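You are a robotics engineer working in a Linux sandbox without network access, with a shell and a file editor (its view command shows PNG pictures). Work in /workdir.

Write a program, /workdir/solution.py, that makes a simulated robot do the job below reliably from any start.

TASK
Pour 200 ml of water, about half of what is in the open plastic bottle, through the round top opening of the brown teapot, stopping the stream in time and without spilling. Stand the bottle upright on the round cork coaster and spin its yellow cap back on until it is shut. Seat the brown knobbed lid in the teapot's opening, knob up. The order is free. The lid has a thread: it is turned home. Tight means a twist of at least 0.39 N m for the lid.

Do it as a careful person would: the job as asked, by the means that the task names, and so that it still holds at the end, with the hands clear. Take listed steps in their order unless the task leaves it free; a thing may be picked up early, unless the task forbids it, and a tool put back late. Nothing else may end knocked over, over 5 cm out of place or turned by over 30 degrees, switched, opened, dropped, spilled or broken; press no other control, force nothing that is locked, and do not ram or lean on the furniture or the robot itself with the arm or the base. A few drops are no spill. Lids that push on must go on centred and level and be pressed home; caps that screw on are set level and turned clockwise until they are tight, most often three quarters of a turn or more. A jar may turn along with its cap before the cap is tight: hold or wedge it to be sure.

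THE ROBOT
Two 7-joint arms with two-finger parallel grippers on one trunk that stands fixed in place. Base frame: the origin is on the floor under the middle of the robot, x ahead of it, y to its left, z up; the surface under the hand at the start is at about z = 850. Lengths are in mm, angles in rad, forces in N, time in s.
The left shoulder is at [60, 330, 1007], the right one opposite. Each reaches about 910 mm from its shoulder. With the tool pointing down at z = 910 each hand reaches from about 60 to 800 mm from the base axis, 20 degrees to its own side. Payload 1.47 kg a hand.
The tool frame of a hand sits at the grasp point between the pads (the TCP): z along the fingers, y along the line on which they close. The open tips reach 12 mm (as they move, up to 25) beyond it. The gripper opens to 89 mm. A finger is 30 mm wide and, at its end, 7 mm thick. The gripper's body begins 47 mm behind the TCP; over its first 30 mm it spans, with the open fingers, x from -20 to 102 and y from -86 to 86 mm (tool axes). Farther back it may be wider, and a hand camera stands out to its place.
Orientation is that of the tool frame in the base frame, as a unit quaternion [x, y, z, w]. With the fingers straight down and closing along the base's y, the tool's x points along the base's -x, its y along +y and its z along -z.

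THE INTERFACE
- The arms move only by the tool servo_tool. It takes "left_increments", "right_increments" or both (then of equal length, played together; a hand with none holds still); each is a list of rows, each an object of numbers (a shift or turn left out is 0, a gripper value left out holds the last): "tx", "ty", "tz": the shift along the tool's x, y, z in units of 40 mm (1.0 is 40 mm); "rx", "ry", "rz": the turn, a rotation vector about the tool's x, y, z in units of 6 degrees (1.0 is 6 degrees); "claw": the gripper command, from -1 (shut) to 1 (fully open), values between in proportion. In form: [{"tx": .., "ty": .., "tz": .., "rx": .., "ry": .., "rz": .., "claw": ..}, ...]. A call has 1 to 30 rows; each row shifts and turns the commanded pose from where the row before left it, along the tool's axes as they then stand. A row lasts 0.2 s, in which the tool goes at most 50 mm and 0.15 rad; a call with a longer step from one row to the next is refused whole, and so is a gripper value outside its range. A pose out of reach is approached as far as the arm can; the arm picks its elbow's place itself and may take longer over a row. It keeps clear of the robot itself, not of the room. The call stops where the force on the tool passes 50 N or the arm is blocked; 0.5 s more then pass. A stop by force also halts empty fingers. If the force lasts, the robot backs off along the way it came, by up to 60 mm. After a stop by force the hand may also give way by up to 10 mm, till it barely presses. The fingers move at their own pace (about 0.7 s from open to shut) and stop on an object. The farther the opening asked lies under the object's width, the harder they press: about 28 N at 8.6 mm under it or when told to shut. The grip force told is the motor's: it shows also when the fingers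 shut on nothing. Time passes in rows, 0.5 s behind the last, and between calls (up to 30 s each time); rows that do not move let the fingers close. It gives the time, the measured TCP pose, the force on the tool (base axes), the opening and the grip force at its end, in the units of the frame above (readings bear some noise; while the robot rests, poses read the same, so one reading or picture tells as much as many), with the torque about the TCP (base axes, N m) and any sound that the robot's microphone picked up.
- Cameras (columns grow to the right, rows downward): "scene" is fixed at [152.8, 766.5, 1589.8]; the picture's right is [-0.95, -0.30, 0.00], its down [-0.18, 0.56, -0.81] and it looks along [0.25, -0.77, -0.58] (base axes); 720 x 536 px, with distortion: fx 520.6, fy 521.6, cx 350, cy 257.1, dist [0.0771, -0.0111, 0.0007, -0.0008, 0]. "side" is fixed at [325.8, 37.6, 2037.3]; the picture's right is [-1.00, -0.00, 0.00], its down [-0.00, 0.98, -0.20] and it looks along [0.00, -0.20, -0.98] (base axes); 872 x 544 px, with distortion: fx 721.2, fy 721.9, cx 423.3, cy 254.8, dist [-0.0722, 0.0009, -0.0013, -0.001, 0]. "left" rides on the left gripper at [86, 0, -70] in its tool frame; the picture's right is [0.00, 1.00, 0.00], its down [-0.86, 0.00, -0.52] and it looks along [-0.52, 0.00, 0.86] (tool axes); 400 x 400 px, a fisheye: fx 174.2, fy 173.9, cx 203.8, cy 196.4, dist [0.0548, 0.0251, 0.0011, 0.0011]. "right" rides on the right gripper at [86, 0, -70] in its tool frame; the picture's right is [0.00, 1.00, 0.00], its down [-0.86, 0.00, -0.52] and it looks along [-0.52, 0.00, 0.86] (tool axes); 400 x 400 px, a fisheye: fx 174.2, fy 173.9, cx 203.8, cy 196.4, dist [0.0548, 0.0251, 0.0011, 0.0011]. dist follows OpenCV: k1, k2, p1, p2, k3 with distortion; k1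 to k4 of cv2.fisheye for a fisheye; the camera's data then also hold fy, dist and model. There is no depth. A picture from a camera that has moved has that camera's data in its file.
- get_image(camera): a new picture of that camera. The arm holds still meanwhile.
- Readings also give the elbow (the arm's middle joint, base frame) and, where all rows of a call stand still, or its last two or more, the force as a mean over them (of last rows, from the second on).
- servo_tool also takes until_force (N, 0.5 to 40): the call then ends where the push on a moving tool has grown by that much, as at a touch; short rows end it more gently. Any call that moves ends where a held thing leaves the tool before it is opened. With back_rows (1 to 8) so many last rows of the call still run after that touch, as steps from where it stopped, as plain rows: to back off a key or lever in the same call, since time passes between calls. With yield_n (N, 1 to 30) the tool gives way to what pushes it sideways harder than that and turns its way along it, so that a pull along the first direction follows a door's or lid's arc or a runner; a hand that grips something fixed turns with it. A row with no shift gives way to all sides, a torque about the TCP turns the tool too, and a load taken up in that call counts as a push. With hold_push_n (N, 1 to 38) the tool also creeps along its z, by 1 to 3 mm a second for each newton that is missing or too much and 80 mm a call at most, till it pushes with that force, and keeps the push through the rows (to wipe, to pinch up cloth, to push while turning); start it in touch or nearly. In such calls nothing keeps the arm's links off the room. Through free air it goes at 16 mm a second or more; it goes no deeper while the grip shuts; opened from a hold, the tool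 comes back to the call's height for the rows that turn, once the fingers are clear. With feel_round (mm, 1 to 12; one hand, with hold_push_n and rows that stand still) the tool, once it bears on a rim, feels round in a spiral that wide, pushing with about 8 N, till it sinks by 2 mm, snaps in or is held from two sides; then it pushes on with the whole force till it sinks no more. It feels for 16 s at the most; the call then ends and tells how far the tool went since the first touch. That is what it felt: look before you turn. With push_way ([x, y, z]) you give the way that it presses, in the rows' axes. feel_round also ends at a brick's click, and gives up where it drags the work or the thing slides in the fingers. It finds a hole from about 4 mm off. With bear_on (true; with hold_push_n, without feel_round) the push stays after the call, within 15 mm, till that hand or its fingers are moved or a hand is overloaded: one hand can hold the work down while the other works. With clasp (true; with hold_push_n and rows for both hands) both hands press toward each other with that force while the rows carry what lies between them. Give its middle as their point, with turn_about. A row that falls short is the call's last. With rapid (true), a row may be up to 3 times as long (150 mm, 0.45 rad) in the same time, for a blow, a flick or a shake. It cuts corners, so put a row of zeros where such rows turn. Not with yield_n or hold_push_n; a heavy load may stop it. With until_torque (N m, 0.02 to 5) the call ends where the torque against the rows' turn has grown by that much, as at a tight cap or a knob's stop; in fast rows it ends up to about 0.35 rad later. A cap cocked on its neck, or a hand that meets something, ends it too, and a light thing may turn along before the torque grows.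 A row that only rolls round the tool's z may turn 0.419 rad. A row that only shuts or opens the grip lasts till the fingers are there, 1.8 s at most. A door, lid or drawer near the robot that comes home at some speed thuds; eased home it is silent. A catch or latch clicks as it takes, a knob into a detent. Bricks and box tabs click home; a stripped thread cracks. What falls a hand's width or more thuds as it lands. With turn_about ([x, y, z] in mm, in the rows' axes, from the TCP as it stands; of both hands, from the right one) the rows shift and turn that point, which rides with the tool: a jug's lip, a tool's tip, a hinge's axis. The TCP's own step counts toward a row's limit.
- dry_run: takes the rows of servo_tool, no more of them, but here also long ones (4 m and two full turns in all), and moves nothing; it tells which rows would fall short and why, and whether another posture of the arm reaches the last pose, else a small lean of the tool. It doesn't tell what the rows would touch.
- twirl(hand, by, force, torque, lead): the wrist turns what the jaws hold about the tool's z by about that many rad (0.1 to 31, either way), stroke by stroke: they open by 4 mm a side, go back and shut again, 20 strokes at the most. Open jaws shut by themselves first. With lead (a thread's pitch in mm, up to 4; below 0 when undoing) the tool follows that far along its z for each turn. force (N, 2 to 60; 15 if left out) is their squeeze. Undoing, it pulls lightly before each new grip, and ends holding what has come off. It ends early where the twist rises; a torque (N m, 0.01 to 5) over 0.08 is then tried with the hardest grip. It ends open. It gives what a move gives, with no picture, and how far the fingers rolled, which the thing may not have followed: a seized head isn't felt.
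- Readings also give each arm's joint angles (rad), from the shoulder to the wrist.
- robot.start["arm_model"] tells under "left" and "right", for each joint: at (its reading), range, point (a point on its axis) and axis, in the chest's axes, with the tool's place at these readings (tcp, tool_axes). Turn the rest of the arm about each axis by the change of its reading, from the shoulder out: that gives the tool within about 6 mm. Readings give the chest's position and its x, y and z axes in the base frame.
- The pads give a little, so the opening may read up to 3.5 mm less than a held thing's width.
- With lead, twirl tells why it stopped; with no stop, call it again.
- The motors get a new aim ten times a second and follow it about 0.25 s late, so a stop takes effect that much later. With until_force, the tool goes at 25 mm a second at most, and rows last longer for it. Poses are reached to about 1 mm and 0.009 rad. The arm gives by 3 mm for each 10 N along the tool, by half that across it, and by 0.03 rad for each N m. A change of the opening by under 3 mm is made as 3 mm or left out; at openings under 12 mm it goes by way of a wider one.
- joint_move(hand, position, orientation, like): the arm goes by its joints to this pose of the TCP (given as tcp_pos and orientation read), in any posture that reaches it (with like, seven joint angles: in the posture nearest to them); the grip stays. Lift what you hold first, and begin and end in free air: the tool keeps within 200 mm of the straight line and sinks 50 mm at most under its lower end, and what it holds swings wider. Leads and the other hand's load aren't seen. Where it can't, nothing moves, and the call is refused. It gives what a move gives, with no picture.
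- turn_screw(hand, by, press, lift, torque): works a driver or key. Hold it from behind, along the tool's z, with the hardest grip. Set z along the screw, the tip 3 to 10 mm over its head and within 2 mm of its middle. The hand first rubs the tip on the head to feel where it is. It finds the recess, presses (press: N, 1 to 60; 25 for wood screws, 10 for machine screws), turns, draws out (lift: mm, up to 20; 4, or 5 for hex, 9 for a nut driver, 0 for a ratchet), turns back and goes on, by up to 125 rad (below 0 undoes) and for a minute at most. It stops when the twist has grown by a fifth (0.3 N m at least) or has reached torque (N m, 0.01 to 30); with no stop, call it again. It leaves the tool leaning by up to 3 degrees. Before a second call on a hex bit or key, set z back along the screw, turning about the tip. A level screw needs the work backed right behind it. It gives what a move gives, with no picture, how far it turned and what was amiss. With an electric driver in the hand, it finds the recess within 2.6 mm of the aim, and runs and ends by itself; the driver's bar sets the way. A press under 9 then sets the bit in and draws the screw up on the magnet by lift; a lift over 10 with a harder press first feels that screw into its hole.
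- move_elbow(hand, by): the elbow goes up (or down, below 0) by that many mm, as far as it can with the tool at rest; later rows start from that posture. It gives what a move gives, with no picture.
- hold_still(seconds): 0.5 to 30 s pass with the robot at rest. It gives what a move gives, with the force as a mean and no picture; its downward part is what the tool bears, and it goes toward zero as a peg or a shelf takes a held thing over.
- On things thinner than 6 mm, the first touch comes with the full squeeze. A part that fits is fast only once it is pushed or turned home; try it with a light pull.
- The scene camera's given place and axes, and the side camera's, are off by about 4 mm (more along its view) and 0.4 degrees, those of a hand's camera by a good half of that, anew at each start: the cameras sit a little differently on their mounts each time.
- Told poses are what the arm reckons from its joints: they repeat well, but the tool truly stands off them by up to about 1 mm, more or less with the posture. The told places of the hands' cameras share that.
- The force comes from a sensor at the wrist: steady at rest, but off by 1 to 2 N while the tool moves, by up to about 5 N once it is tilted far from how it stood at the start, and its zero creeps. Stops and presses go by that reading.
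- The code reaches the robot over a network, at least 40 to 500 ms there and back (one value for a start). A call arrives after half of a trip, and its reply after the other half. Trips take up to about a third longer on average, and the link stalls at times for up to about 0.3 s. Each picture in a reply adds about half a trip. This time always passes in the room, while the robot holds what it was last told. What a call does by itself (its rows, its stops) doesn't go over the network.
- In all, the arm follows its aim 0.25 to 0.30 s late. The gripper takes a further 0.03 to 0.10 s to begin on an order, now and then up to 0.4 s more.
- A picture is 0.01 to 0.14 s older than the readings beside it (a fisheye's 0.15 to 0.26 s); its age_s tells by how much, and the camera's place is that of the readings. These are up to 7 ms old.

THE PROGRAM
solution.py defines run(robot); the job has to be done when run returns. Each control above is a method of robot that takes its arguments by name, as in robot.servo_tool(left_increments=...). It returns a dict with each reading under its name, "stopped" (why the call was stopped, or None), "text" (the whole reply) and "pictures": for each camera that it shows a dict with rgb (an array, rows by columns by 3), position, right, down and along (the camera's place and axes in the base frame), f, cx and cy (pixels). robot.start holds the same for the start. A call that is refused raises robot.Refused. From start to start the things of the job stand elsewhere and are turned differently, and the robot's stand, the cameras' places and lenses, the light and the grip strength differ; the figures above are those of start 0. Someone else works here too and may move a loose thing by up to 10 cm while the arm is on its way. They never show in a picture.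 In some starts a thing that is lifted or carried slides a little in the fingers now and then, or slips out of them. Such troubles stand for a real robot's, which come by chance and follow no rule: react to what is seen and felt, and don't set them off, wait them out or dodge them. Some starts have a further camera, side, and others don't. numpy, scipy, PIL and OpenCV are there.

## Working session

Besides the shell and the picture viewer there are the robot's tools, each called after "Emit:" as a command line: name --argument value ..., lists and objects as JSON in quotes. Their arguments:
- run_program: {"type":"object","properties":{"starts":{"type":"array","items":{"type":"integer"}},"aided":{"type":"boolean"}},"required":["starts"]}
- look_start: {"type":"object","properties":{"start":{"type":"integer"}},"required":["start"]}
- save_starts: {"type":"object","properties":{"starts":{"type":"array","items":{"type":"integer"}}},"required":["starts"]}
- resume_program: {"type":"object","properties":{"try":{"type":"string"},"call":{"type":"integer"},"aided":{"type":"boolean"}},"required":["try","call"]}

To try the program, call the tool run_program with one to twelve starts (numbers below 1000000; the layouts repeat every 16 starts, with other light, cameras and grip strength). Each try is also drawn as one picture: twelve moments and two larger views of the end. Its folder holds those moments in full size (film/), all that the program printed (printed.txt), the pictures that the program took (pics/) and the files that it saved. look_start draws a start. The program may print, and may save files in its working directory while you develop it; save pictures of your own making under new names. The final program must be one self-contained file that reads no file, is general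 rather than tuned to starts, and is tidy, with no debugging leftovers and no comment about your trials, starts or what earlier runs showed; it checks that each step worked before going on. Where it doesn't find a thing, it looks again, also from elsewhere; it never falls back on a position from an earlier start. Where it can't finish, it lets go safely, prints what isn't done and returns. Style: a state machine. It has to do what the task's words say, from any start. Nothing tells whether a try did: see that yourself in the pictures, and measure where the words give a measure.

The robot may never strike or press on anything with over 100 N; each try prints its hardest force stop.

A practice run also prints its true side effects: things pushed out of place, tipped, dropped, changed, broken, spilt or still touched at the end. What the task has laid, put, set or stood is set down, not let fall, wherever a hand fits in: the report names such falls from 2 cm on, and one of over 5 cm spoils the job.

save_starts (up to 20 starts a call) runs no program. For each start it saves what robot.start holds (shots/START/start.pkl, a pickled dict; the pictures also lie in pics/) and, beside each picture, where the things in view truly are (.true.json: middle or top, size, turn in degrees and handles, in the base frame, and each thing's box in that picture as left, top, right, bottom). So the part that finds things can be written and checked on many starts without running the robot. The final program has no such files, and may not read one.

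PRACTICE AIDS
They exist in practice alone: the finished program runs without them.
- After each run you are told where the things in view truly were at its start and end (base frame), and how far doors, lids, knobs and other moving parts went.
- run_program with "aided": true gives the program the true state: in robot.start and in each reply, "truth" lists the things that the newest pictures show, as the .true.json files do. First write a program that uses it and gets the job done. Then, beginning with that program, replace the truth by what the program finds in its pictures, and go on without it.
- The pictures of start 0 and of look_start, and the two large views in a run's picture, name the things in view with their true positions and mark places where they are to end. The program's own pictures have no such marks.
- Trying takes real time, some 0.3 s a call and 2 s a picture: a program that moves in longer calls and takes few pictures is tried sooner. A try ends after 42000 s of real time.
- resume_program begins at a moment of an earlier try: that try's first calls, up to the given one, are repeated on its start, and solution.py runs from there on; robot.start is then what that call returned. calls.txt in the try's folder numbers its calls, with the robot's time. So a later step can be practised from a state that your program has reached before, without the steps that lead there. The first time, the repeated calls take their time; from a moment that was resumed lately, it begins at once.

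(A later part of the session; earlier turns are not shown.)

View /workdir/v/scene0.png

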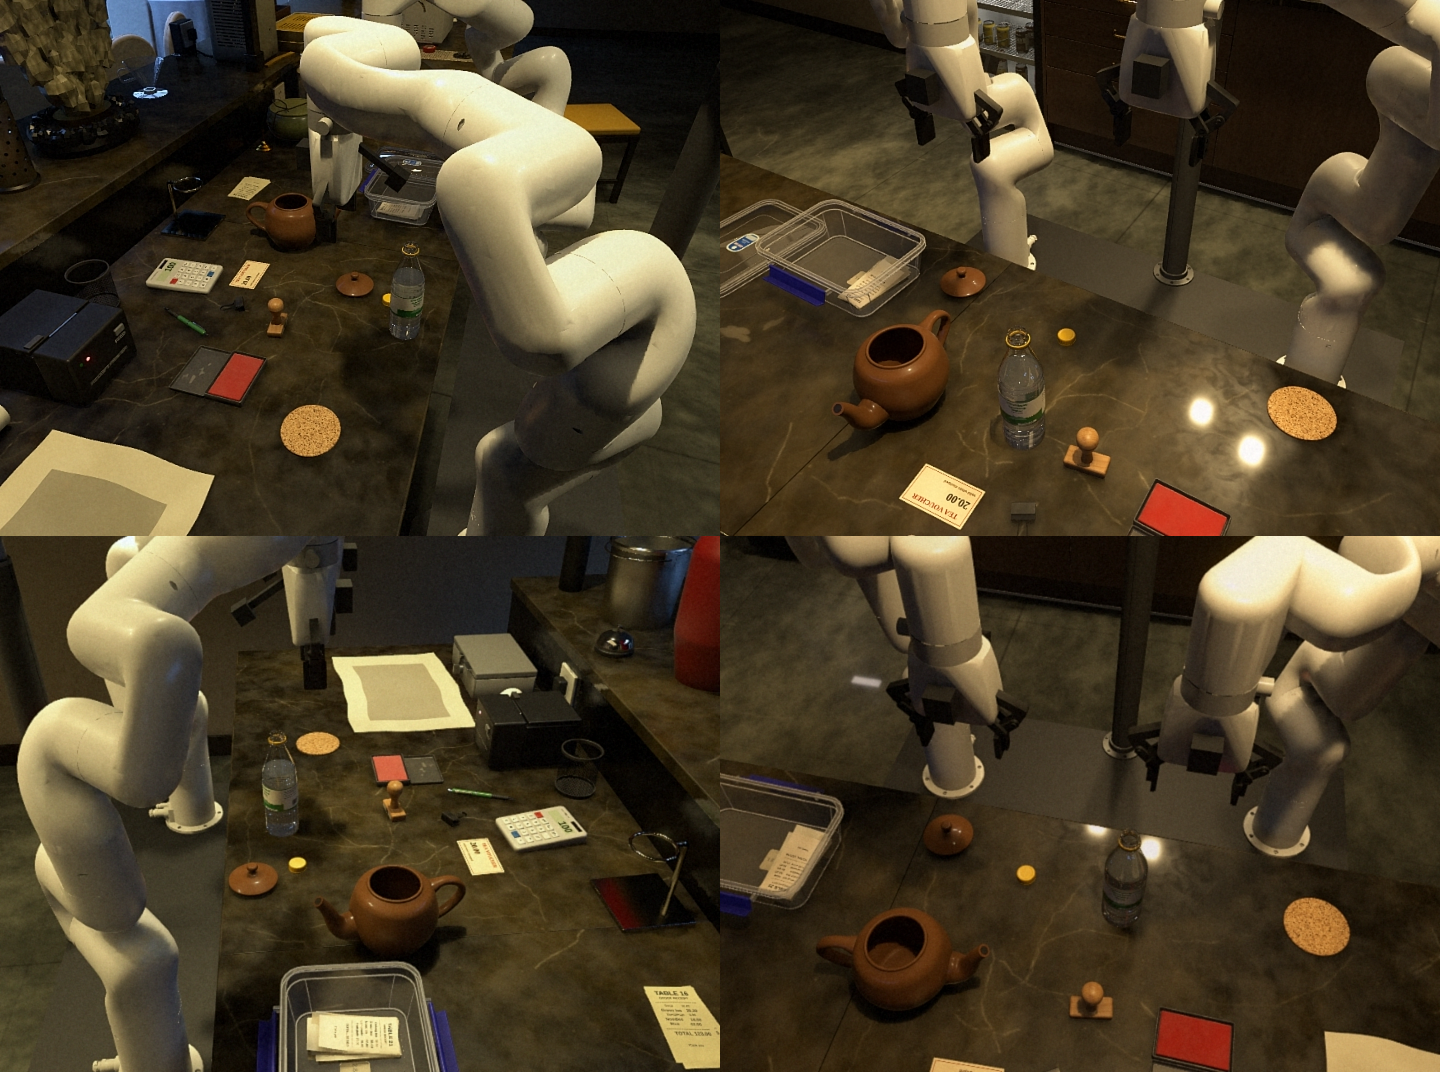

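View /workdir/v/scene4.png

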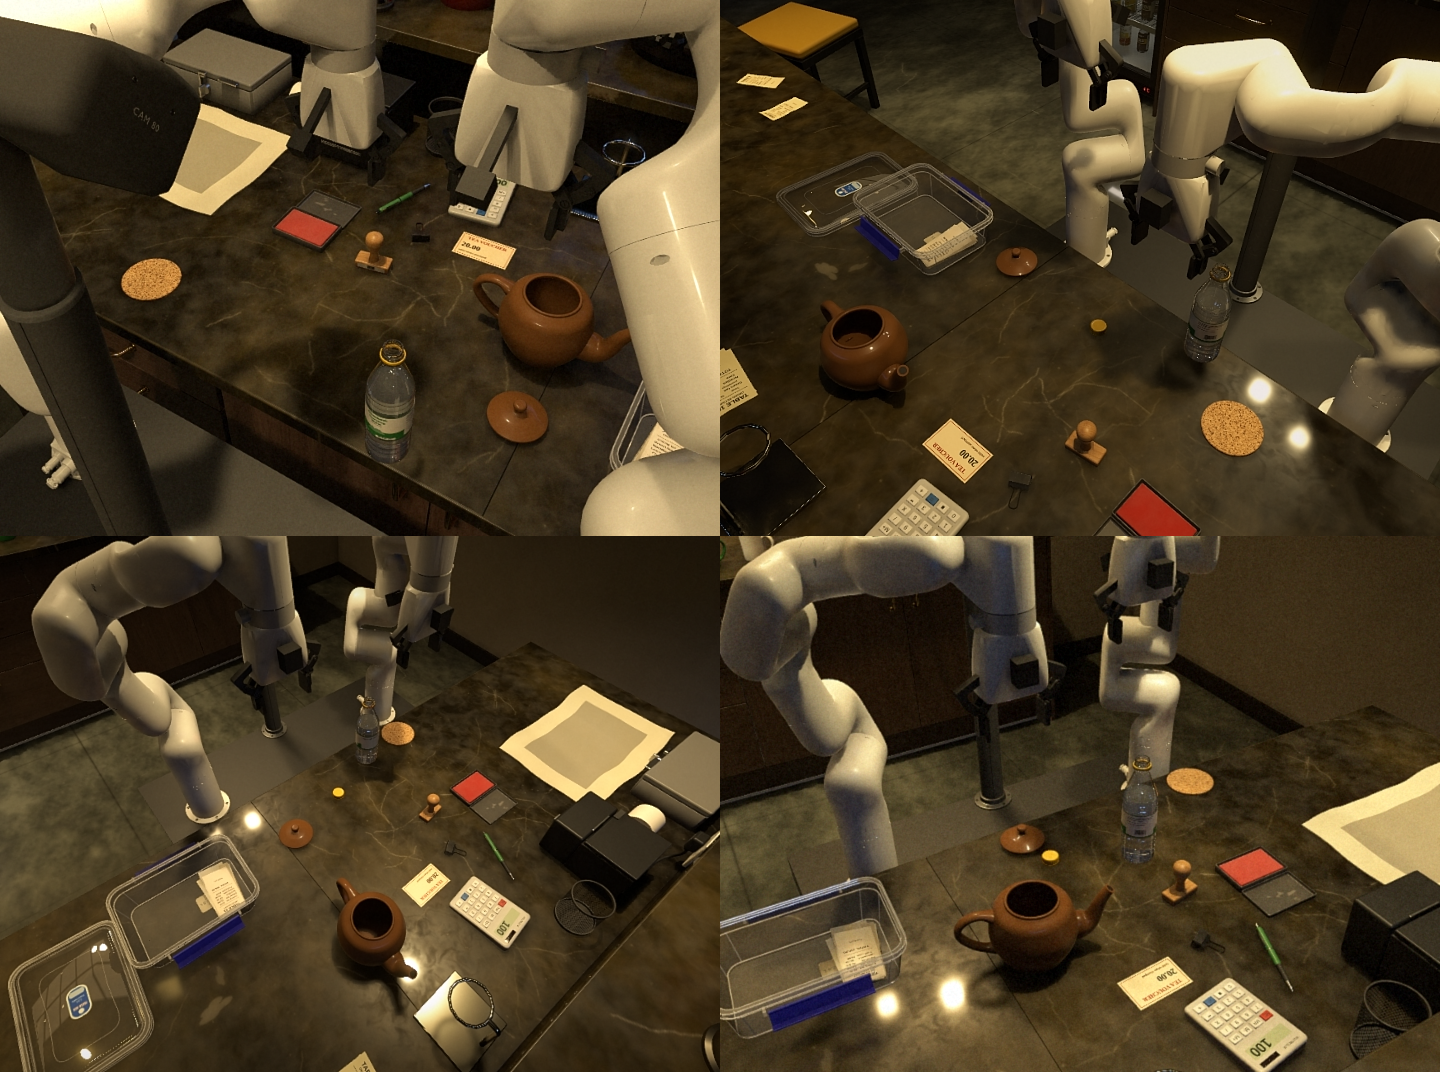

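View /workdir/v/scene8.png

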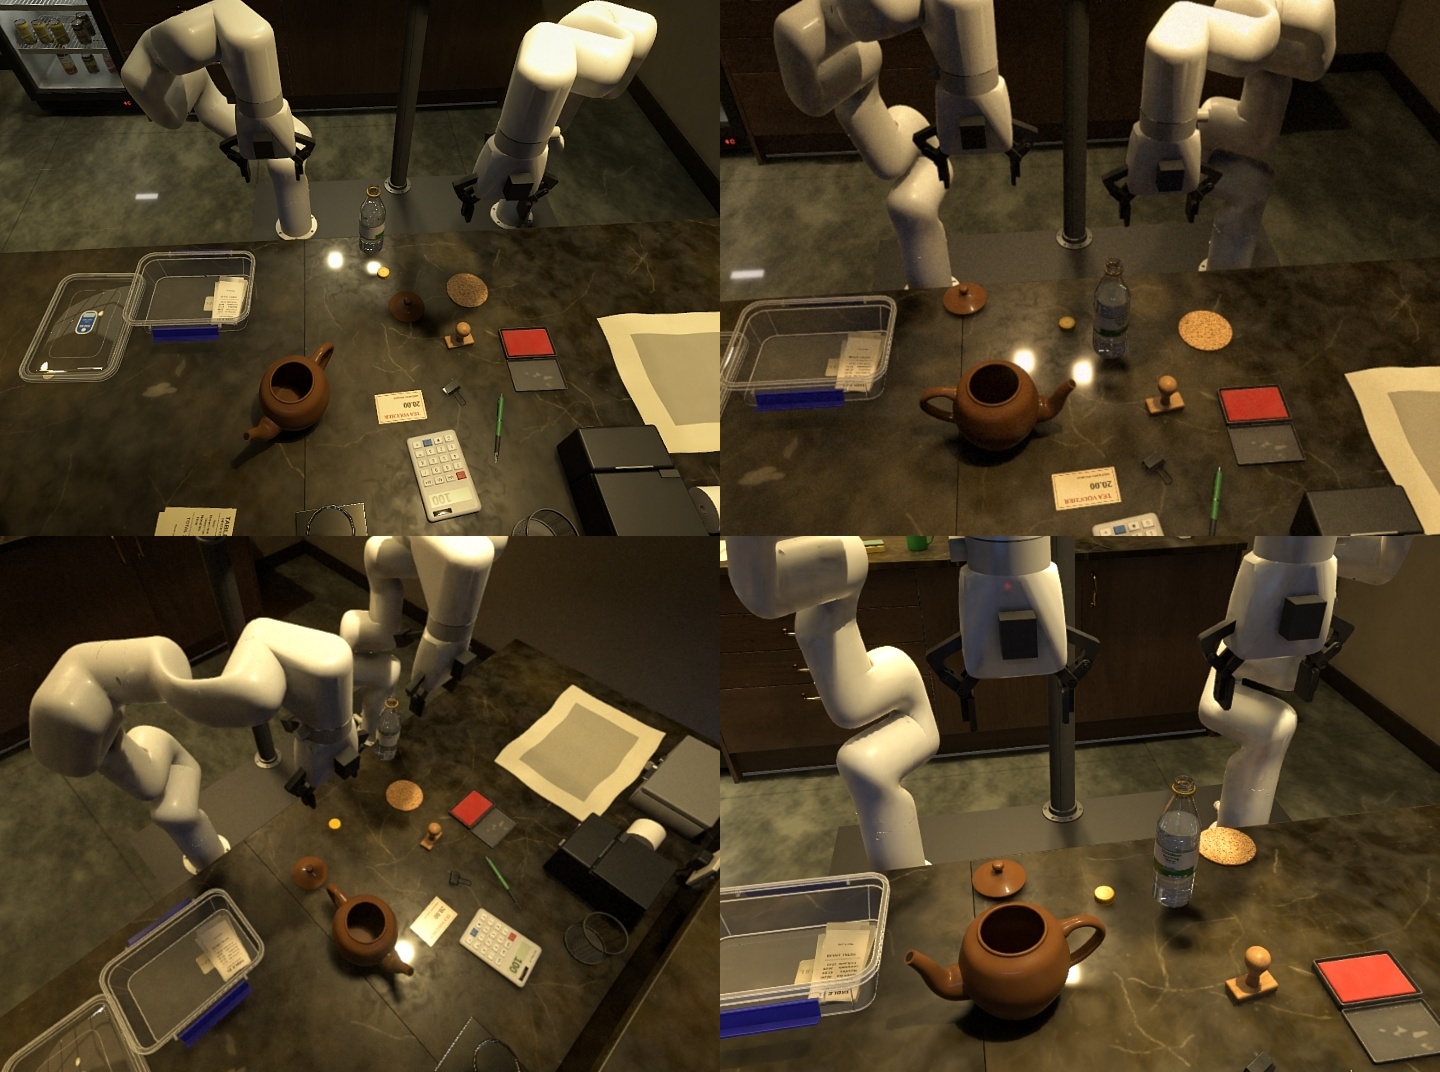

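View /workdir/v/scene12.png

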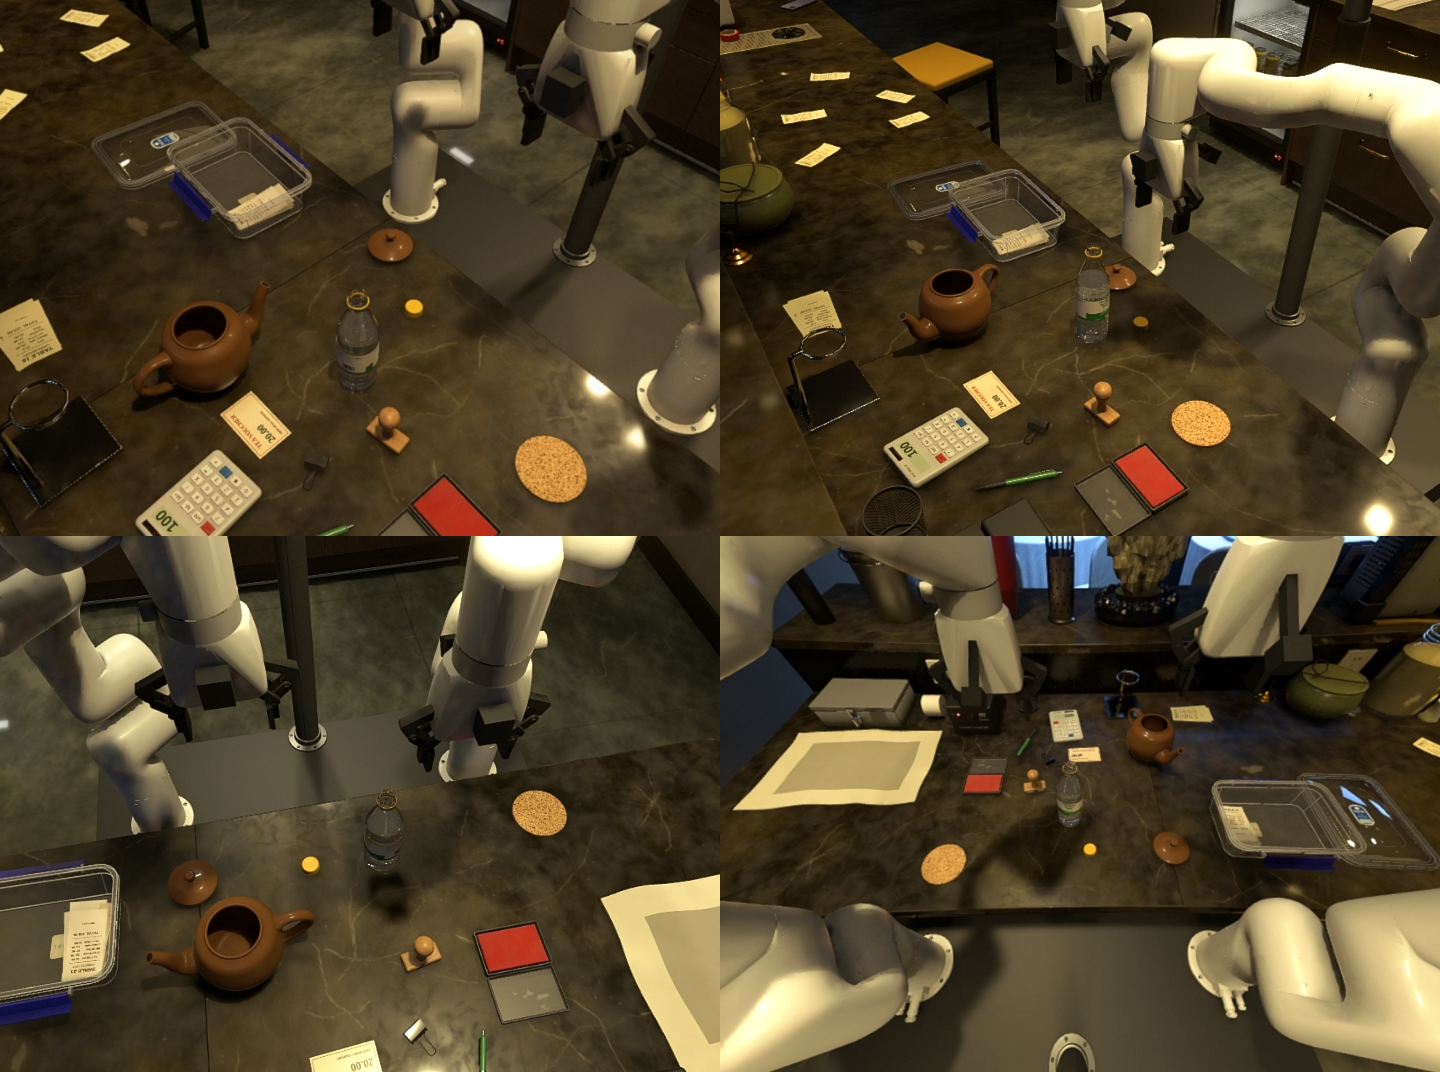

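```bash
cd /workdir && python3 -c "
import cv2, numpy as np, os
ims=[]
for s in range(6):
  ims.append(np.vstack([cv2.imread(f'shots/{s}/pics/000_{cam}.png') for cam in ['right','left']]))
cv2.imwrite('v/h.png',np.hstack(ims[:4]))
"; python3 - <<'EOF'
import pickle
for s in range(16):
    d=pickle.load(open(f'/workdir/shots/{s}/start.pkl','rb'))
    p=d['pictures']
    print(s,[(c,p[c]['rgb'].shape,p[c]['f'],p[c]['cx'],p[c]['cy']) for c in p], p['side']['position'], d['arm_model']['left']['point'][0], d['arm_model']['right']['point'][0])
EOF
```

```text
0 [('scene', (536, 720, 3), 520.6, 350.0, 257.1), ('right', (400, 400, 3), 174.2, 203.8, 196.4), ('left', (400, 400, 3), 174.2, 203.8, 196.4), ('side', (544, 872, 3), 721.2, 423.3, 254.8)] [ 325.8   37.6 2037.3] [60.0, 330.0, 0.0] [60.0, -330.0, 0.0]
1 [('scene', (536, 720, 3), 654.8, 350.0, 257.1), ('right', (400, 400, 3), 174.2, 203.8, 196.4), ('left', (400, 400, 3), 174.2, 203.8, 196.4), ('side', (544, 872, 3), 576.1, 423.3, 254.8)] [ 402.6    2.8 2002.5] [60.0, 330.0, 0.0] [60.0, -330.0, 0.0]
2 [('scene', (536, 720, 3), 728.7, 350.0, 257.1), ('right', (400, 400, 3), 174.2, 203.8, 196.4), ('left', (400, 400, 3), 174.2, 203.8, 196.4), ('side', (544, 872, 3), 506.9, 423.3, 254.8)] [ 192.1  337.2 1996.3] [60.0, 330.0, 0.0] [60.0, -330.0, 0.0]
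3 [('scene', (536, 720, 3), 683.0, 350.0, 257.1), ('right', (400, 400, 3), 174.2, 203.8, 196.4), ('left', (400, 400, 3), 174.2, 203.8, 196.4), ('side', (544, 872, 3), 680.3, 423.3, 254.8)] [ 153.   227.6 2343.4] [60.0, 330.0, 0.0] [60.0, -330.0, 0.0]
4 [('scene', (536, 720, 3), 728.7, 350.0, 257.1), ('right', (400, 400, 3), 174.2, 203.8, 196.4), ('left', (400, 400, 3), 174.2, 203.8, 196.4), ('side', (544, 872, 3), 685.8, 423.3, 254.8)] [ 671.3   94.5 1975.8] [60.0, 330.0, 0.0] [60.0, -330.0, 0.0]
5 [('scene', (536, 720, 3), 616.6, 350.0, 257.1), ('right', (400, 400, 3), 174.2, 203.8, 196.4), ('left', (400, 400, 3), 174.2, 203.8, 196.4), ('side', (544, 872, 3), 450.5, 423.3, 254.8)] [ 159.3   -8.2 2048.4] [60.0, 330.0, 0.0] [60.0, -330.0, 0.0]
6 [('scene', (536, 720, 3), 426.5, 350.0, 257.1), ('right', (400, 400, 3), 174.2, 203.8, 196.4), ('left', (400, 400, 3), 174.2, 203.8, 196.4), ('side', (544, 872, 3), 526.4, 423.3, 254.8)] [ 224.1  154.7 2018.4] [60.0, 330.0, 0.0] [60.0, -330.0, 0.0]
7 [('scene', (536, 720, 3), 728.7, 350.0, 257.1), ('right', (400, 400, 3), 174.2, 203.8, 196.4), ('left', (400, 400, 3), 174.2, 203.8, 196.4), ('side', (544, 872, 3), 721.2, 423.3, 254.8)] [ 171.  -736.3 1551.6] [60.0, 330.0, 0.0] [60.0, -330.0, 0.0]
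8 [('scene', (536, 720, 3), 471.4, 350.0, 257.1), ('right', (400, 400, 3), 174.2, 203.8, 196.4), ('left', (400, 400, 3), 174.2, 203.8, 196.4), ('side', (544, 872, 3), 479.4, 423.3, 254.8)] [ 175.2  -60.8 2023.9] [60.0, 330.0, 0.0] [60.0, -330.0, 0.0]
9 [('scene', (536, 720, 3), 728.7, 350.0, 257.1), ('right', (400, 400, 3), 174.2, 203.8, 196.4), ('left', (400, 400, 3), 174.2, 203.8, 196.4), ('side', (544, 872, 3), 609.4, 423.3, 254.8)] [ 213.3   80.5 1939. ] [60.0, 330.0, 0.0] [60.0, -330.0, 0.0]
10 [('scene', (536, 720, 3), 417.1, 350.0, 257.1), ('right', (400, 400, 3), 174.2, 203.8, 196.4), ('left', (400, 400, 3), 174.2, 203.8, 196.4), ('side', (544, 872, 3), 556.1, 423.3, 254.8)] [ 169.8  197.3 1962. ] [60.0, 330.0, 0.0] [60.0, -330.0, 0.0]
11 [('scene', (536, 720, 3), 624.1, 350.0, 257.1), ('right', (400, 400, 3), 174.2, 203.8, 196.4), ('left', (400, 400, 3), 174.2, 203.8, 196.4), ('side', (544, 872, 3), 721.2, 423.3, 254.8)] [  61.8 -176.  1885.2] [60.0, 330.0, 0.0] [60.0, -330.0, 0.0]
12 [('scene', (536, 720, 3), 667.2, 350.0, 257.1), ('right', (400, 400, 3), 174.2, 203.8, 196.4), ('left', (400, 400, 3), 174.2, 203.8, 196.4), ('side', (544, 872, 3), 492.4, 423.3, 254.8)] [ 599.4 -201.6 1963.4] [60.0, 330.0, 0.0] [60.0, -330.0, 0.0]
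13 [('scene', (536, 720, 3), 728.7, 350.0, 257.1), ('right', (400, 400, 3), 174.2, 203.8, 196.4), ('left', (400, 400, 3), 174.2, 203.8, 196.4), ('side', (544, 872, 3), 721.2, 423.3, 254.8)] [ 715.8  129.8 2311.3] [60.0, 330.0, 0.0] [60.0, -330.0, 0.0]
14 [('scene', (536, 720, 3), 605.8, 350.0, 257.1), ('right', (400, 400, 3), 174.2, 203.8, 196.4), ('left', (400, 400, 3), 174.2, 203.8, 196.4), ('side', (544, 872, 3), 547.8, 423.3, 254.8)] [ 158.9  284.7 1970.1] [60.0, 330.0, 0.0] [60.0, -330.0, 0.0]
15 [('scene', (536, 720, 3), 280.6, 350.0, 257.1), ('right', (400, 400, 3), 174.2, 203.8, 196.4), ('left', (400, 400, 3), 174.2, 203.8, 196.4), ('side', (544, 872, 3), 474.1, 423.3, 254.8)] [ 312.4   64.1 2059.8] [60.0, 330.0, 0.0] [60.0, -330.0, 0.0]
```

View /workdir/v/h.png

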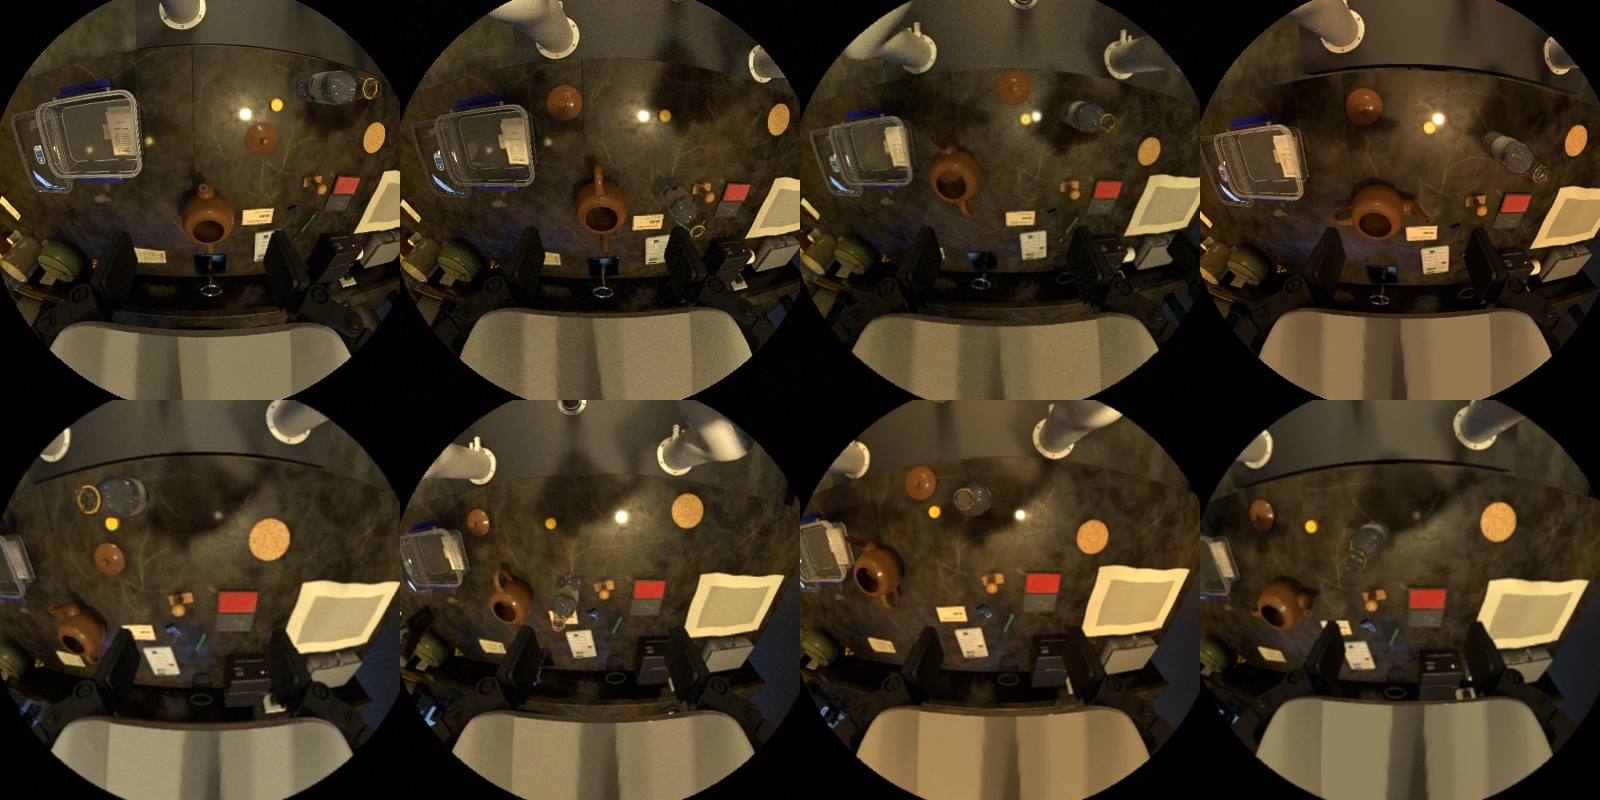

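```bash
cd /workdir && mkdir -p dev && cat > dev/kit.py <<'EOF'
import numpy as np, cv2, pickle, time
from scipy.spatial.transform import Rotation as Rot
np.set_printoptions(precision=3, suppress=True, linewidth=200)
DOWN=np.array([[-1,0,0],[0,1,0],[0,0,-1.]])
def Rz(a): return Rot.from_rotvec([0,0,a]).as_matrix()
def Ry(a): return Rot.from_rotvec([0,a,0]).as_matrix()
def Rx(a): return Rot.from_rotvec([a,0,0]).as_matrix()
def side(yaw,pitch=0.0):
    z=np.array([np.cos(yaw)*np.cos(pitch),np.sin(yaw)*np.cos(pitch),-np.sin(pitch)])
    y=np.array([np.sin(yaw),-np.cos(yaw),0.0])
    return np.column_stack([np.cross(y,z),y,z])
class Bot:
    def __init__(s,robot):
        s.r=robot; s.last=dict(robot.start); s.truth={}; s.n=0; s.take(robot.start)
    def take(s,rep):
        s.last.update(rep); s.rep=rep
        for t in rep.get('truth',[]) or []:
            if isinstance(t,dict): s.truth[t['name']]=t
        return rep
    def pose(s,h):
        return np.array(s.last[h+'_tcp_pos'],float), Rot.from_quat(s.last[h+'_orientation']).as_matrix()
    def rows(s,p0,R0,poses):
        out=[]
        for p,R in poses:
            t=R0.T@(p-p0)/40; r=Rot.from_matrix(R0.T@R).as_rotvec()/np.radians(6)
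            out.append(dict(tx=t[0],ty=t[1],tz=t[2],rx=r[0],ry=r[1],rz=r[2]))
            p0,R0=p,R
        return [{k:float(v) for k,v in r.items()} for r in out]
    def path(s,h,poses,claw=None,**kw):
        p0,R0=s.pose(h)
        rows=s.rows(p0,R0,poses)
        if claw is not None: rows[0]['claw']=claw
        for i in range(0,len(rows),30):
            rep=s.take(s.r.servo_tool(**{h+'_increments':rows[i:i+30]},**kw))
            if rep['stopped']: print('STOP',rep['stopped']); break
        return rep
    def move(s,h,p,R=None,step=35,astep=0.12,**kw):
        p0,R0=s.pose(h); p=np.array(p,float)
        if R is None: R=R0
        rv=Rot.from_matrix(R0.T@R).as_rotvec()
        n=int(max(1,np.ceil(np.linalg.norm(p-p0)/step),np.ceil(np.linalg.norm(rv)/astep)))
        return s.path(h,[(p0+(p-p0)*k/n,R0@Rot.from_rotvec(rv*k/n).as_matrix()) for k in range(1,n+1)],**kw)
    def claw(s,h,gap):
        return s.take(s.r.servo_tool(**{h+'_increments':[{'claw':float(np.clip(gap/89*2-1,-1,1))}]}))
    def jm(s,h,p,R,like=None):
        kw={} if like is None else {'like':[float(v) for v in like]}
        return s.take(s.r.joint_move(hand=h,position=[float(v) for v in p],orientation=[float(v) for v in Rot.from_matrix(R).as_quat()],**kw))
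    def pic(s,cam,name=None):
        rep=s.take(s.r.get_image(camera=cam)); p=rep['pictures'][cam]
        if name: pickle.dump((p,dict((k,v) for k,v in s.last.items() if k!='pictures')),open(name+'.pkl','wb'))
        return p
    def still(s,t): return s.take(s.r.hold_still(seconds=t))
    def show(s,h,tag=''):
        l=s.last
        print(tag,'t',l['clock'],'p',l[h+'_tcp_pos'],'F',l[h+'_force'],'M',l[h+'_moment'],'gap',l[h+'_finger_gap'],l[h+'_gripper_force'],'q',l[h+'_joint angles'],l.get('stopped') or '')
EOF
cat > dev/e1.py <<'EOF'
def run(robot):
    b=Bot(robot)
    print(robot.start.get('truth'))
    print([k for k in dir(robot) if not k.startswith('_')])
    r=b.still(1); print(r)
    for t in [0.5,0.5,0.5,2,2,2,5,5,5,10,10,30,30]:
        r=b.still(t); print(t,r['clock'],r['right_force'],r['right_moment'],r['left_force'],r['left_moment'])
    T=b.truth
    c=np.array(T['teapot']['centre'])
    r=b.move('right',[c[0]-10,c[1],1040],DOWN); print(r['text'], list(r), list(r['pictures']))
    b.pic('right','pot_top')
    b.move('right',[c[0]-40,c[1],1000],DOWN);b.pic('right','pot_top2')
    c=np.array(T['teapot lid']['centre'])
    b.move('right',[c[0],c[1],1040],DOWN)
    b.move('right',[c[0]+30,c[1],910],DOWN); b.pic('right','lid_top')
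    b.move('right',[c[0],c[1],910],DOWN); r=b.pic('right','lid_top2')
    print(b.rep['text'])
    r=robot.dry_run(right_increments=[{'tx':-20.0}]); print(r)
    b.move('right',[c[0],c[1],1100],DOWN)
EOF
cat dev/kit.py dev/e1.py > solution.py
```

```text
(no output)
```

Emit:
run_program --starts '[3]' --aided true

```text
start 3: the program ran to its end; ended at 121 s after 25 calls; force stops 0; side effects: none; picture: runs/002_start3/film.png
truly, at the start (base frame, mm): water bottle middle [360.0, 66.0, 956.0], turned 87.0 degrees; teapot middle [536.0, -224.0, 909.0], turned -84.0 degrees; coaster middle [320.0, 372.0, 853.0], turned 7.0 degrees; teapot lid middle [281.0, -252.0, 870.0], turned 148.0 degrees; lid middle [330.0, -100.0, 856.0], turned -90.0 degrees; rubber stamp middle [530.0, 50.0, 889.0], turned -80.0 degrees; ink pad middle [580.0, 200.0, 858.0], turned -90.0 degrees
truly, at the end (base frame, mm): water bottle middle [360.0, 66.0, 956.0], turned 87.0 degrees; teapot middle [536.0, -224.0, 909.0], turned -84.0 degrees; coaster middle [320.0, 372.0, 853.0], turned 7.0 degrees; teapot lid middle [281.0, -252.0, 870.0], turned 148.0 degrees; lid middle [330.0, -100.0, 856.0], turned -90.0 degrees; stapled receipt bundle middle [391.0, -480.0, 865.0], turned -95.0 degrees; front blue clip middle [276.0, -543.0, 905.0], turned to 160.0 degrees (shut 0.0, open 160.0); rubber stamp middle [530.0, 50.0, 889.0], turned -80.0 degrees; clear plastic box middle [388.0, -547.0, 891.0], turned -92.0 degrees; ink pad middle [580.0, 200.0, 858.0], turned -90.0 degrees; back blue clip middle [500.0, -551.0, 905.0], turned to 160.0 degrees (shut 0.0, open 160.0)
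truly, parts that move: back blue clip turns from 0 (shut) to 160 (open) degrees: 160 at the start, 160 to 160 on the way, 160 at the end; front blue clip turns from 0 (shut) to 160 (open) degrees: 160 at the start, 160 to 160 on the way, 160 at the end
'stopped': None, 'text': 'right hand would fall short: row 1 (row 1: joint 7 at its end (1 is at the shoulder); short by 319.0 mm and 0.0 rad; no clear posture reaches the last pose from here)', 'right hand would fall short': 'row 1 (row 1: joint 7 at its end (1 is at the shoulder); short by 319.0 mm and 0.0 rad; no clear posture reaches the last pose from here)', 'truth': [{'name': 'water bottle', 'centre': [360.0, 66.0, 956.0], 'size': [64.0, 64.0, 213.0], 'yaw': 87.0, 'tilt': 0, 'foot_top_z': [850.0, 1063.0]}, {'name': 'teapot', 'centre': [536.0, -224.0, 909.0], 'size': [253.0, 140.0, 119.0], 'yaw': -84.0, 'tilt': 0, 'foot_top_z': [850.0, 969.0], 'handles': [[548.0, -344.0, 918.0]]}, {'name': 'coaster', 'centre': [320.0, 372.0, 853.0], 'size': [100.0, 100.0, 6.0], 'yaw': 7.0, 'tilt': 0, 'foot_top_z': [850.0, 856.0]}, {'name': 'teapot lid', 'centre': [281.0, -252.0, 870.0], 'size': [86.0, 86.0, 40.0], 'yaw': 148.0, 'tilt': 0, 'foot_top_z': [850.0, 890.0], 'handles': [[281.0, -252.0, 886.0]]}, {'name': 'lid', 'centre': [330.0, -100.0, 856.0], 'size': [32.0, 32.0, 13.0], 'yaw': -90.0, 'tilt': 0, 'foot_top_z': [850.0, 863.0]}, {'name': 'stapled receipt bundle', 'centre': [391.0, -480.0, 865.0], 'size': [81.0, 128.0, 23.0], 'yaw': -95.0, 'tilt': 0, 'foot_top_z': [854.0, 877.0]}, {'name': 'front blue clip', 'centre': [276.0, -543.0, 905.0], 'handles': [[281.0, -543.0, 897.0]], 'moves': 'turns', 'axis': [-0.04, -1.0, 0.0], 'pivot': [283.0, -543.0, 918.0], 'now': 160.0, 'shut_open': [0.0, 160.0]}, {'name': 'clear plastic box',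 'centre': [388.0, -547.0, 891.0], 'size': [268.0, 192.0, 82.0], 'yaw': -92.0, 'tilt': 0, 'foot_top_z': [850.0, 932.0]}, {'name': 'back blue clip', 'centre': [500.0, -551.0, 905.0], 'handles': [[495.0, -551.0, 897.0]], 'moves': 'turns', 'axis': [0.04, 1.0, 0.0], 'pivot': [492.0, -551.0, 918.0], 'now': 160.0, 'shut_open': [0.0, 160.0]}, {'name': 'rubber stamp', 'centre': [530.0, 50.0, 889.0], 'size': [62.0, 32.0, 78.0], 'yaw': -80.0, 'tilt': 0, 'foot_top_z': [850.0, 928.0], 'handles': [[530.0, 50.0, 911.0]]}, {'name': 'ink pad', 'centre': [580.0, 200.0, 858.0], 'size': [110.0, 144.0, 16.0], 'yaw': -90.0, 'tilt': 0, 'foot_top_z': [850.0, 866.0]}, {'name': 'voucher card', 'centre': [668.0, -100.0, 850.0], 'size': [100.0, 60.0, 1.0], 'yaw': -87.0, 'tilt': 0, 'foot_top_z': [850.0, 851.0]}, {'name': 'binder clip', 'centre': [650.0, 20.0, 858.0], 'size': [32.0, 53.0, 17.0], 'yaw': -60.0, 'tilt': 0, 'foot_top_z': [850.0, 867.0]}], 'pictures': {}}
```

```bash
cd /workdir && ls runs/002_start3 runs/002_start3/* | head -50; cut -c1-700 runs/002_start3/printed.txt | grep -v "^\[{'name'" | head -70; cat runs/002_start3/calls.txt | cut -c1-200 | tail -12
```

```text
runs/002_start3/calls.txt
runs/002_start3/film.png
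runs/002_start3/lid_top.pkl
runs/002_start3/lid_top2.pkl
runs/002_start3/pot_top.pkl
runs/002_start3/pot_top2.pkl
runs/002_start3/printed.txt
runs/002_start3/solution.py

runs/002_start3:
calls.txt
film
film.png
lid_top.pkl
lid_top2.pkl
pics
pot_top.pkl
pot_top2.pkl
printed.txt
solution.py

runs/002_start3/film:
00_0s.png
01_7s.png
02_12s.png
03_18s.png
04_24s.png
05_29s.png
06_40s.png
07_50s.png
08_81s.png
09_111s.png
10_118s.png
11_121s.png

runs/002_start3/pics:
000_left.json
000_left.png
000_right.json
000_right.png
000_scene.json
000_scene.png
000_side.json
000_side.png
025_right.json
025_right.png
027_right.json
027_right.png
031_right.json
031_right.png
['Refused', 'start']
{'stopped': None, 'text': 'clock: 1.6\nleft_tcp_pos: [368.0, 134.1, 1203.0]\nleft_orientation: [-0.001, 1.0, 0.001, 0.0]\nleft_force: [-0.1, 0.0, 0.0]\nleft_mean force: [-0.01, -0.04, 0.0]\nleft_moment: [0.01, -0.02, 0.0]\nleft_finger_gap: 88.8\nleft_gripper_force: 0.1\nleft_joint angles: [1.129, -0.312, -0.421, 1.637, -0.129, 1.791, -2.44]\nleft_elbow: [60.0, 379.0, 1301.0]\nright_tcp_pos: [358.0, -158.2, 1203.7]\nright_orientation: [0.0, 1.0, 0.0, 0.0]\nright_force: [-0.3, 0.0, 0.1]\nright_mean force: [-0.02, -0.02, -0.02]\nright_moment: [0.0, -0.05, 0.0]\nright_finger_gap: 88.8\nright_gripper_force: 0.1\nright_joint angles: [1.141, -0.394, -0.429, 1.693, -0.164, 1.806, -2.438]\nright_elbo
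0.5 2.6 [-0.2, 0.1, -0.1] [-0.02, -0.04, 0.0] [-0.1, 0.0, 0.0] [0.01, -0.01, 0.0]
0.5 3.7 [0.1, 0.1, -0.1] [-0.02, 0.02, 0.0] [0.1, -0.1, 0.0] [0.01, 0.01, 0.0]
0.5 4.8 [-0.1, -0.1, -0.2] [0.01, -0.01, 0.0] [0.0, 0.0, 0.1] [0.0, -0.01, 0.0]
2 7.3 [0.1, -0.1, 0.0] [0.02, 0.01, 0.0] [0.1, 0.0, -0.1] [-0.01, 0.02, 0.0]
2 9.9 [-0.1, -0.1, -0.1] [0.02, -0.01, 0.0] [0.0, 0.0, -0.1] [0.01, 0.0, 0.0]
2 12.4 [0.1, -0.1, -0.1] [0.01, 0.0, 0.0] [0.1, -0.1, -0.1] [0.01, 0.02, 0.0]
5 18.0 [-0.1, 0.0, 0.1] [0.01, -0.02, 0.0] [-0.1, -0.2, 0.1] [0.03, -0.01, 0.0]
5 23.5 [0.0, -0.1, 0.1] [0.02, 0.0, 0.0] [-0.1, -0.2, 0.0] [0.03, -0.02, 0.0]
5 29.1 [-0.1, -0.1, -0.2] [0.02, -0.01, 0.0] [-0.2, -0.1, -0.2] [0.01, -0.02, 0.0]
10 39.6 [0.0, 0.1, 0.1] [0.0, 0.0, 0.0] [0.0, -0.1, -0.2] [0.0, 0.01, 0.0]
10 50.2 [-0.1, 0.0, 0.1] [0.01, -0.01, -0.01] [0.0, 0.0, 0.0] [0.0, 0.01, 0.0]
30 80.8 [0.0, -0.2, -0.1] [0.02, -0.01, -0.01] [-0.2, -0.2, 0.0] [0.02, -0.03, 0.0]
30 111.3 [0.2, 0.0, 0.0] [0.0, 0.03, -0.01] [-0.3, -0.1, 0.1] [0.01, -0.04, 0.01]
clock: 113.3
left_tcp_pos: [368.0, 134.0, 1203.0]
left_orientation: [-0.001, 1.0, 0.001, 0.0]
left_force: [0.2, -0.2, 0.0]
left_moment: [0.04, 0.02, 0.0]
left_finger_gap: 88.8
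left_gripper_force: 0.0
left_joint angles: [1.129, -0.312, -0.421, 1.637, -0.129, 1.791, -2.44]
left_elbow: [60.0, 379.0, 1301.0]
right_tcp_pos: [526.7, -225.2, 1039.5]
right_orientation: [0.001, 1.0, 0.0, -0.001]
right_force: [-0.6, -0.2, 0.2]
right_moment: [0.02, -0.09, -0.02]
right_finger_gap: 88.8
right_gripper_force: 0.1
right_joint angles: [1.023, -0.003, -0.801, 1.834, -0.002, 1.311, -2.916]
right_elbow: [111.1, -319.0, 1300.0]
right joints allow a turn about the tool's z of: [5.934, 0.0]
chest position: [-0.0, 0.1, 1007.1]
chest axes: [[1.0, 0.0, 0.0], [0.0, 1.0, 0.0], [0.0, 0.0, 1.0]] ['stopped', 'text', 'clock', 'left_tcp_pos', 'left_orientation', 'left_force', 'left_moment', 'left_finger_gap', 'left_gripper_force', 'left_joint angles', 'left_elbow', 'right_tcp_pos', 'right_orientation', 'right_force', 'right_moment', 'right_finger_gap', 'right_gripper_force', 'right_joint angles', 'right_elbow', "right joints allow a turn about the tool's z of", 'chest position', 'chest axes', 'truth', 'pictures'] []
taken
{'stopped': None, 'text': 'right hand would fall short: row 1 (row 1: joint 7 at its end (1 is at the shoulder); short by 319.0 mm and 0.0 rad; no clear posture reaches the last pose from here)', 'right hand would fall short': 'row 1 (row 1: joint 7 at its end (1 is at the shoulder); short by 319.0 mm and 0.0 rad; no clear posture reaches the last pose from here)', 'truth': [{'name': 'water bottle', 'centre': [360.0, 66.0, 956.0], 'size': [64.0, 64.0, 213.0], 'yaw': 87.0, 'tilt': 0, 'foot_top_z': [850.0, 1063.0]}, {'name': 'teapot', 'centre': [536.0, -224.0, 909.0], 'size': [253.0, 140.0, 119.0], 'yaw': -84.0, 'tilt': 0, 'foot_top_z': [850.0, 969.0], 'handles': [[548.0, -344.0, 918.0]]}, {'n
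14 111.3 s hold_still
15 113.3 s servo_tool
16 113.4 s get_image
17 114.4 s servo_tool
18 114.5 s get_image
19 116.7 s servo_tool
20 118.0 s servo_tool
21 118.1 s get_image
22 118.9 s servo_tool
23 119.0 s get_image
24 119.0 s dry_run
25 120.8 s servo_tool
```

```bash
cd /workdir && cat > dev/mont.py <<'EOF'
import sys, pickle, cv2, numpy as np
# usage: mont.py out.png scale ncols files...   (file[:x0,y0,x1,y1])
out,scale,nc=sys.argv[1],float(sys.argv[2]),int(sys.argv[3])
ims=[]
for f in sys.argv[4:]:
    crop=None
    if ':' in f: f,c=f.split(':'); crop=[int(v) for v in c.split(',')]
    im=pickle.load(open(f,'rb'))[0]['rgb'][:,:,::-1].copy() if f.endswith('.pkl') else cv2.imread(f)
    if crop: im=im[crop[1]:crop[3],crop[0]:crop[2]]
    im=(255*(im/255.)**0.75).astype(np.uint8)
    im=cv2.resize(im,None,fx=scale,fy=scale,interpolation=cv2.INTER_CUBIC if scale>=1 else cv2.INTER_AREA)
    cv2.putText(im,f.split('/')[-1][:-4],(3,14),0,0.5,(255,255,0),1)
    ims.append(im)
h=max(i.shape[0] for i in ims); w=max(i.shape[1] for i in ims)
ims=[cv2.copyMakeBorder(i,0,h-i.shape[0],0,w-i.shape[1],0) for i in ims]
while len(ims)%nc: ims.append(np.zeros_like(ims[0]))
cv2.imwrite(out,np.vstack([np.hstack(ims[i:i+nc]) for i in range(0,len(ims),nc)]))
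EOF
python3 dev/mont.py v/m.png 1.4 2 runs/002_start3/*.pkl
```

```text
(no output)
```

View /workdir/v/m.png

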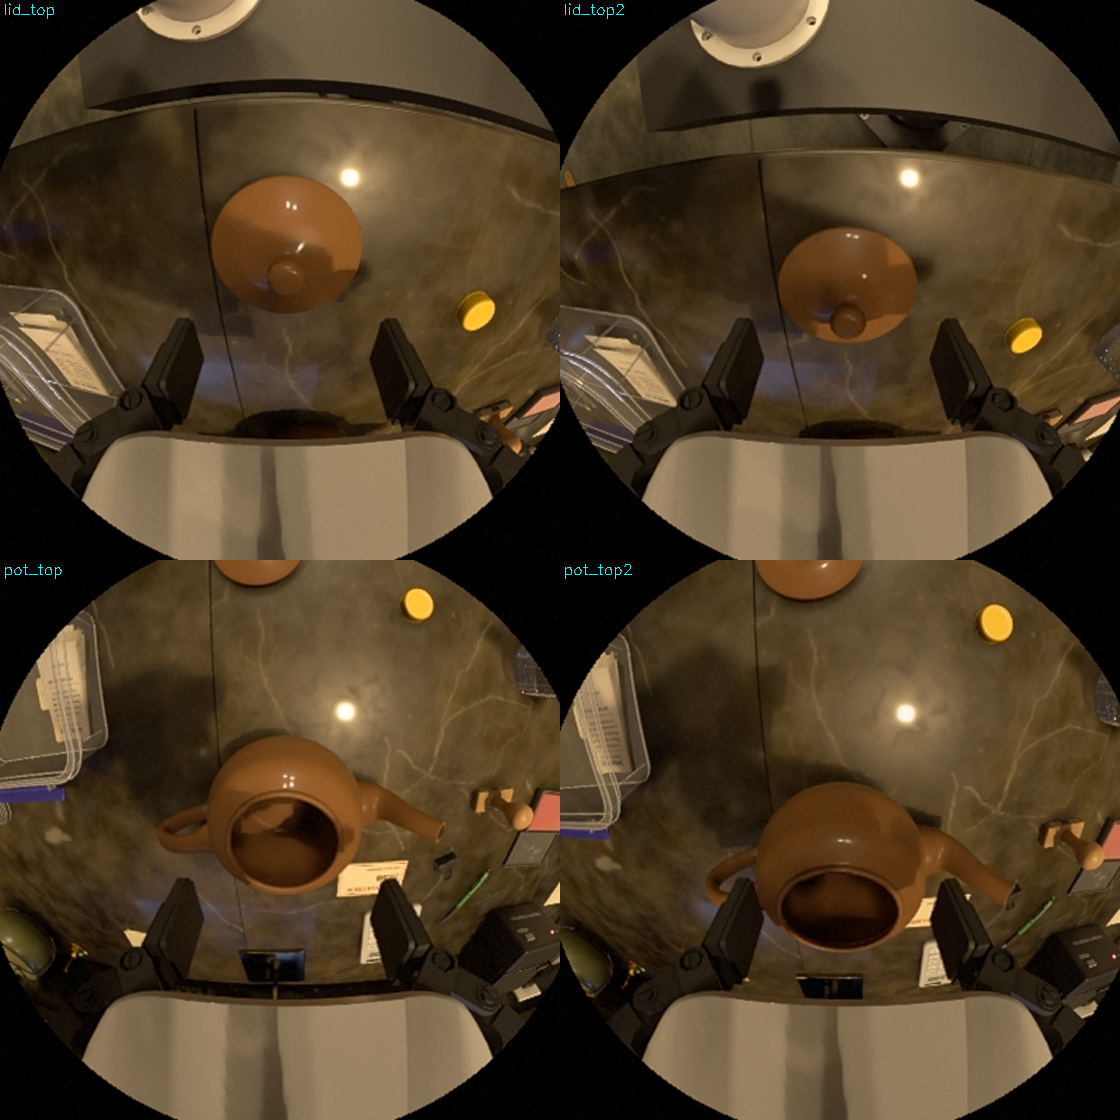

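```bash
cd /workdir && cat > dev/e2.py <<'EOF'
def run(robot):
    b=Bot(robot); T=b.truth; h='right'
    def sh(t):
        b.show(h,t)
    def tr():
        b.pic('scene')
        for n in ['teapot lid','teapot']: print('   ',T[n])
    c=np.array(T['teapot lid']['centre']); tp=np.array(T['teapot']['centre']); yaw=np.radians(T['teapot']['yaw'])
    pc=tp[:2]+4*np.array([np.cos(yaw),np.sin(yaw)])
    R=Rz(np.radians(-90))@DOWN
    b.move(h,[c[0],c[1],1100],R); sh('above')
    b.claw(h,45)
    b.move(h,[c[0],c[1],930],R); b.move(h,[c[0],c[1],900],R,step=10); sh('at'); b.pic(h,'lid_at')
    r=b.still(2); print(r['right_mean force'])
    b.claw(h,0); sh('grip'); b.pic(h,'lid_grip')
    b.move(h,[c[0],c[1],1060],R); sh('up'); r=b.still(2); print(r['right_mean force']); b.pic(h,'lid_up'); b.pic('left','lid_up_l')
    b.move(h,[pc[0],pc[1],1060],R); b.move(h,[pc[0],pc[1],1025],R); sh('over'); b.pic(h,'lid_over'); tr()
    r=b.move(h,[pc[0],pc[1],985],R,step=3,until_force=5); sh('down'); print(r['text'][-300:]); b.pic(h,'lid_down'); tr()
    for k in range(4):
        r=b.take(robot.servo_tool(right_increments=[{'rz':-1.5}]*4,hold_push_n=5)); sh('ccw')
    for k in range(10):
        r=b.take(robot.servo_tool(right_increments=[{'rz':1.5}]*4,hold_push_n=5,until_torque=0.3)); sh('cw')
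        if r['stopped']: break
    tr()
    r=b.take(robot.twirl(hand=h,by=12,force=20,torque=0.45,lead=2)); print(r['text']); tr()
    b.claw(h,50); b.move(h,[pc[0],pc[1],1100]); b.pic(h,'lid_end'); tr()
EOF
cat dev/kit.py dev/e2.py > solution.py
```

```text
(no output)
```

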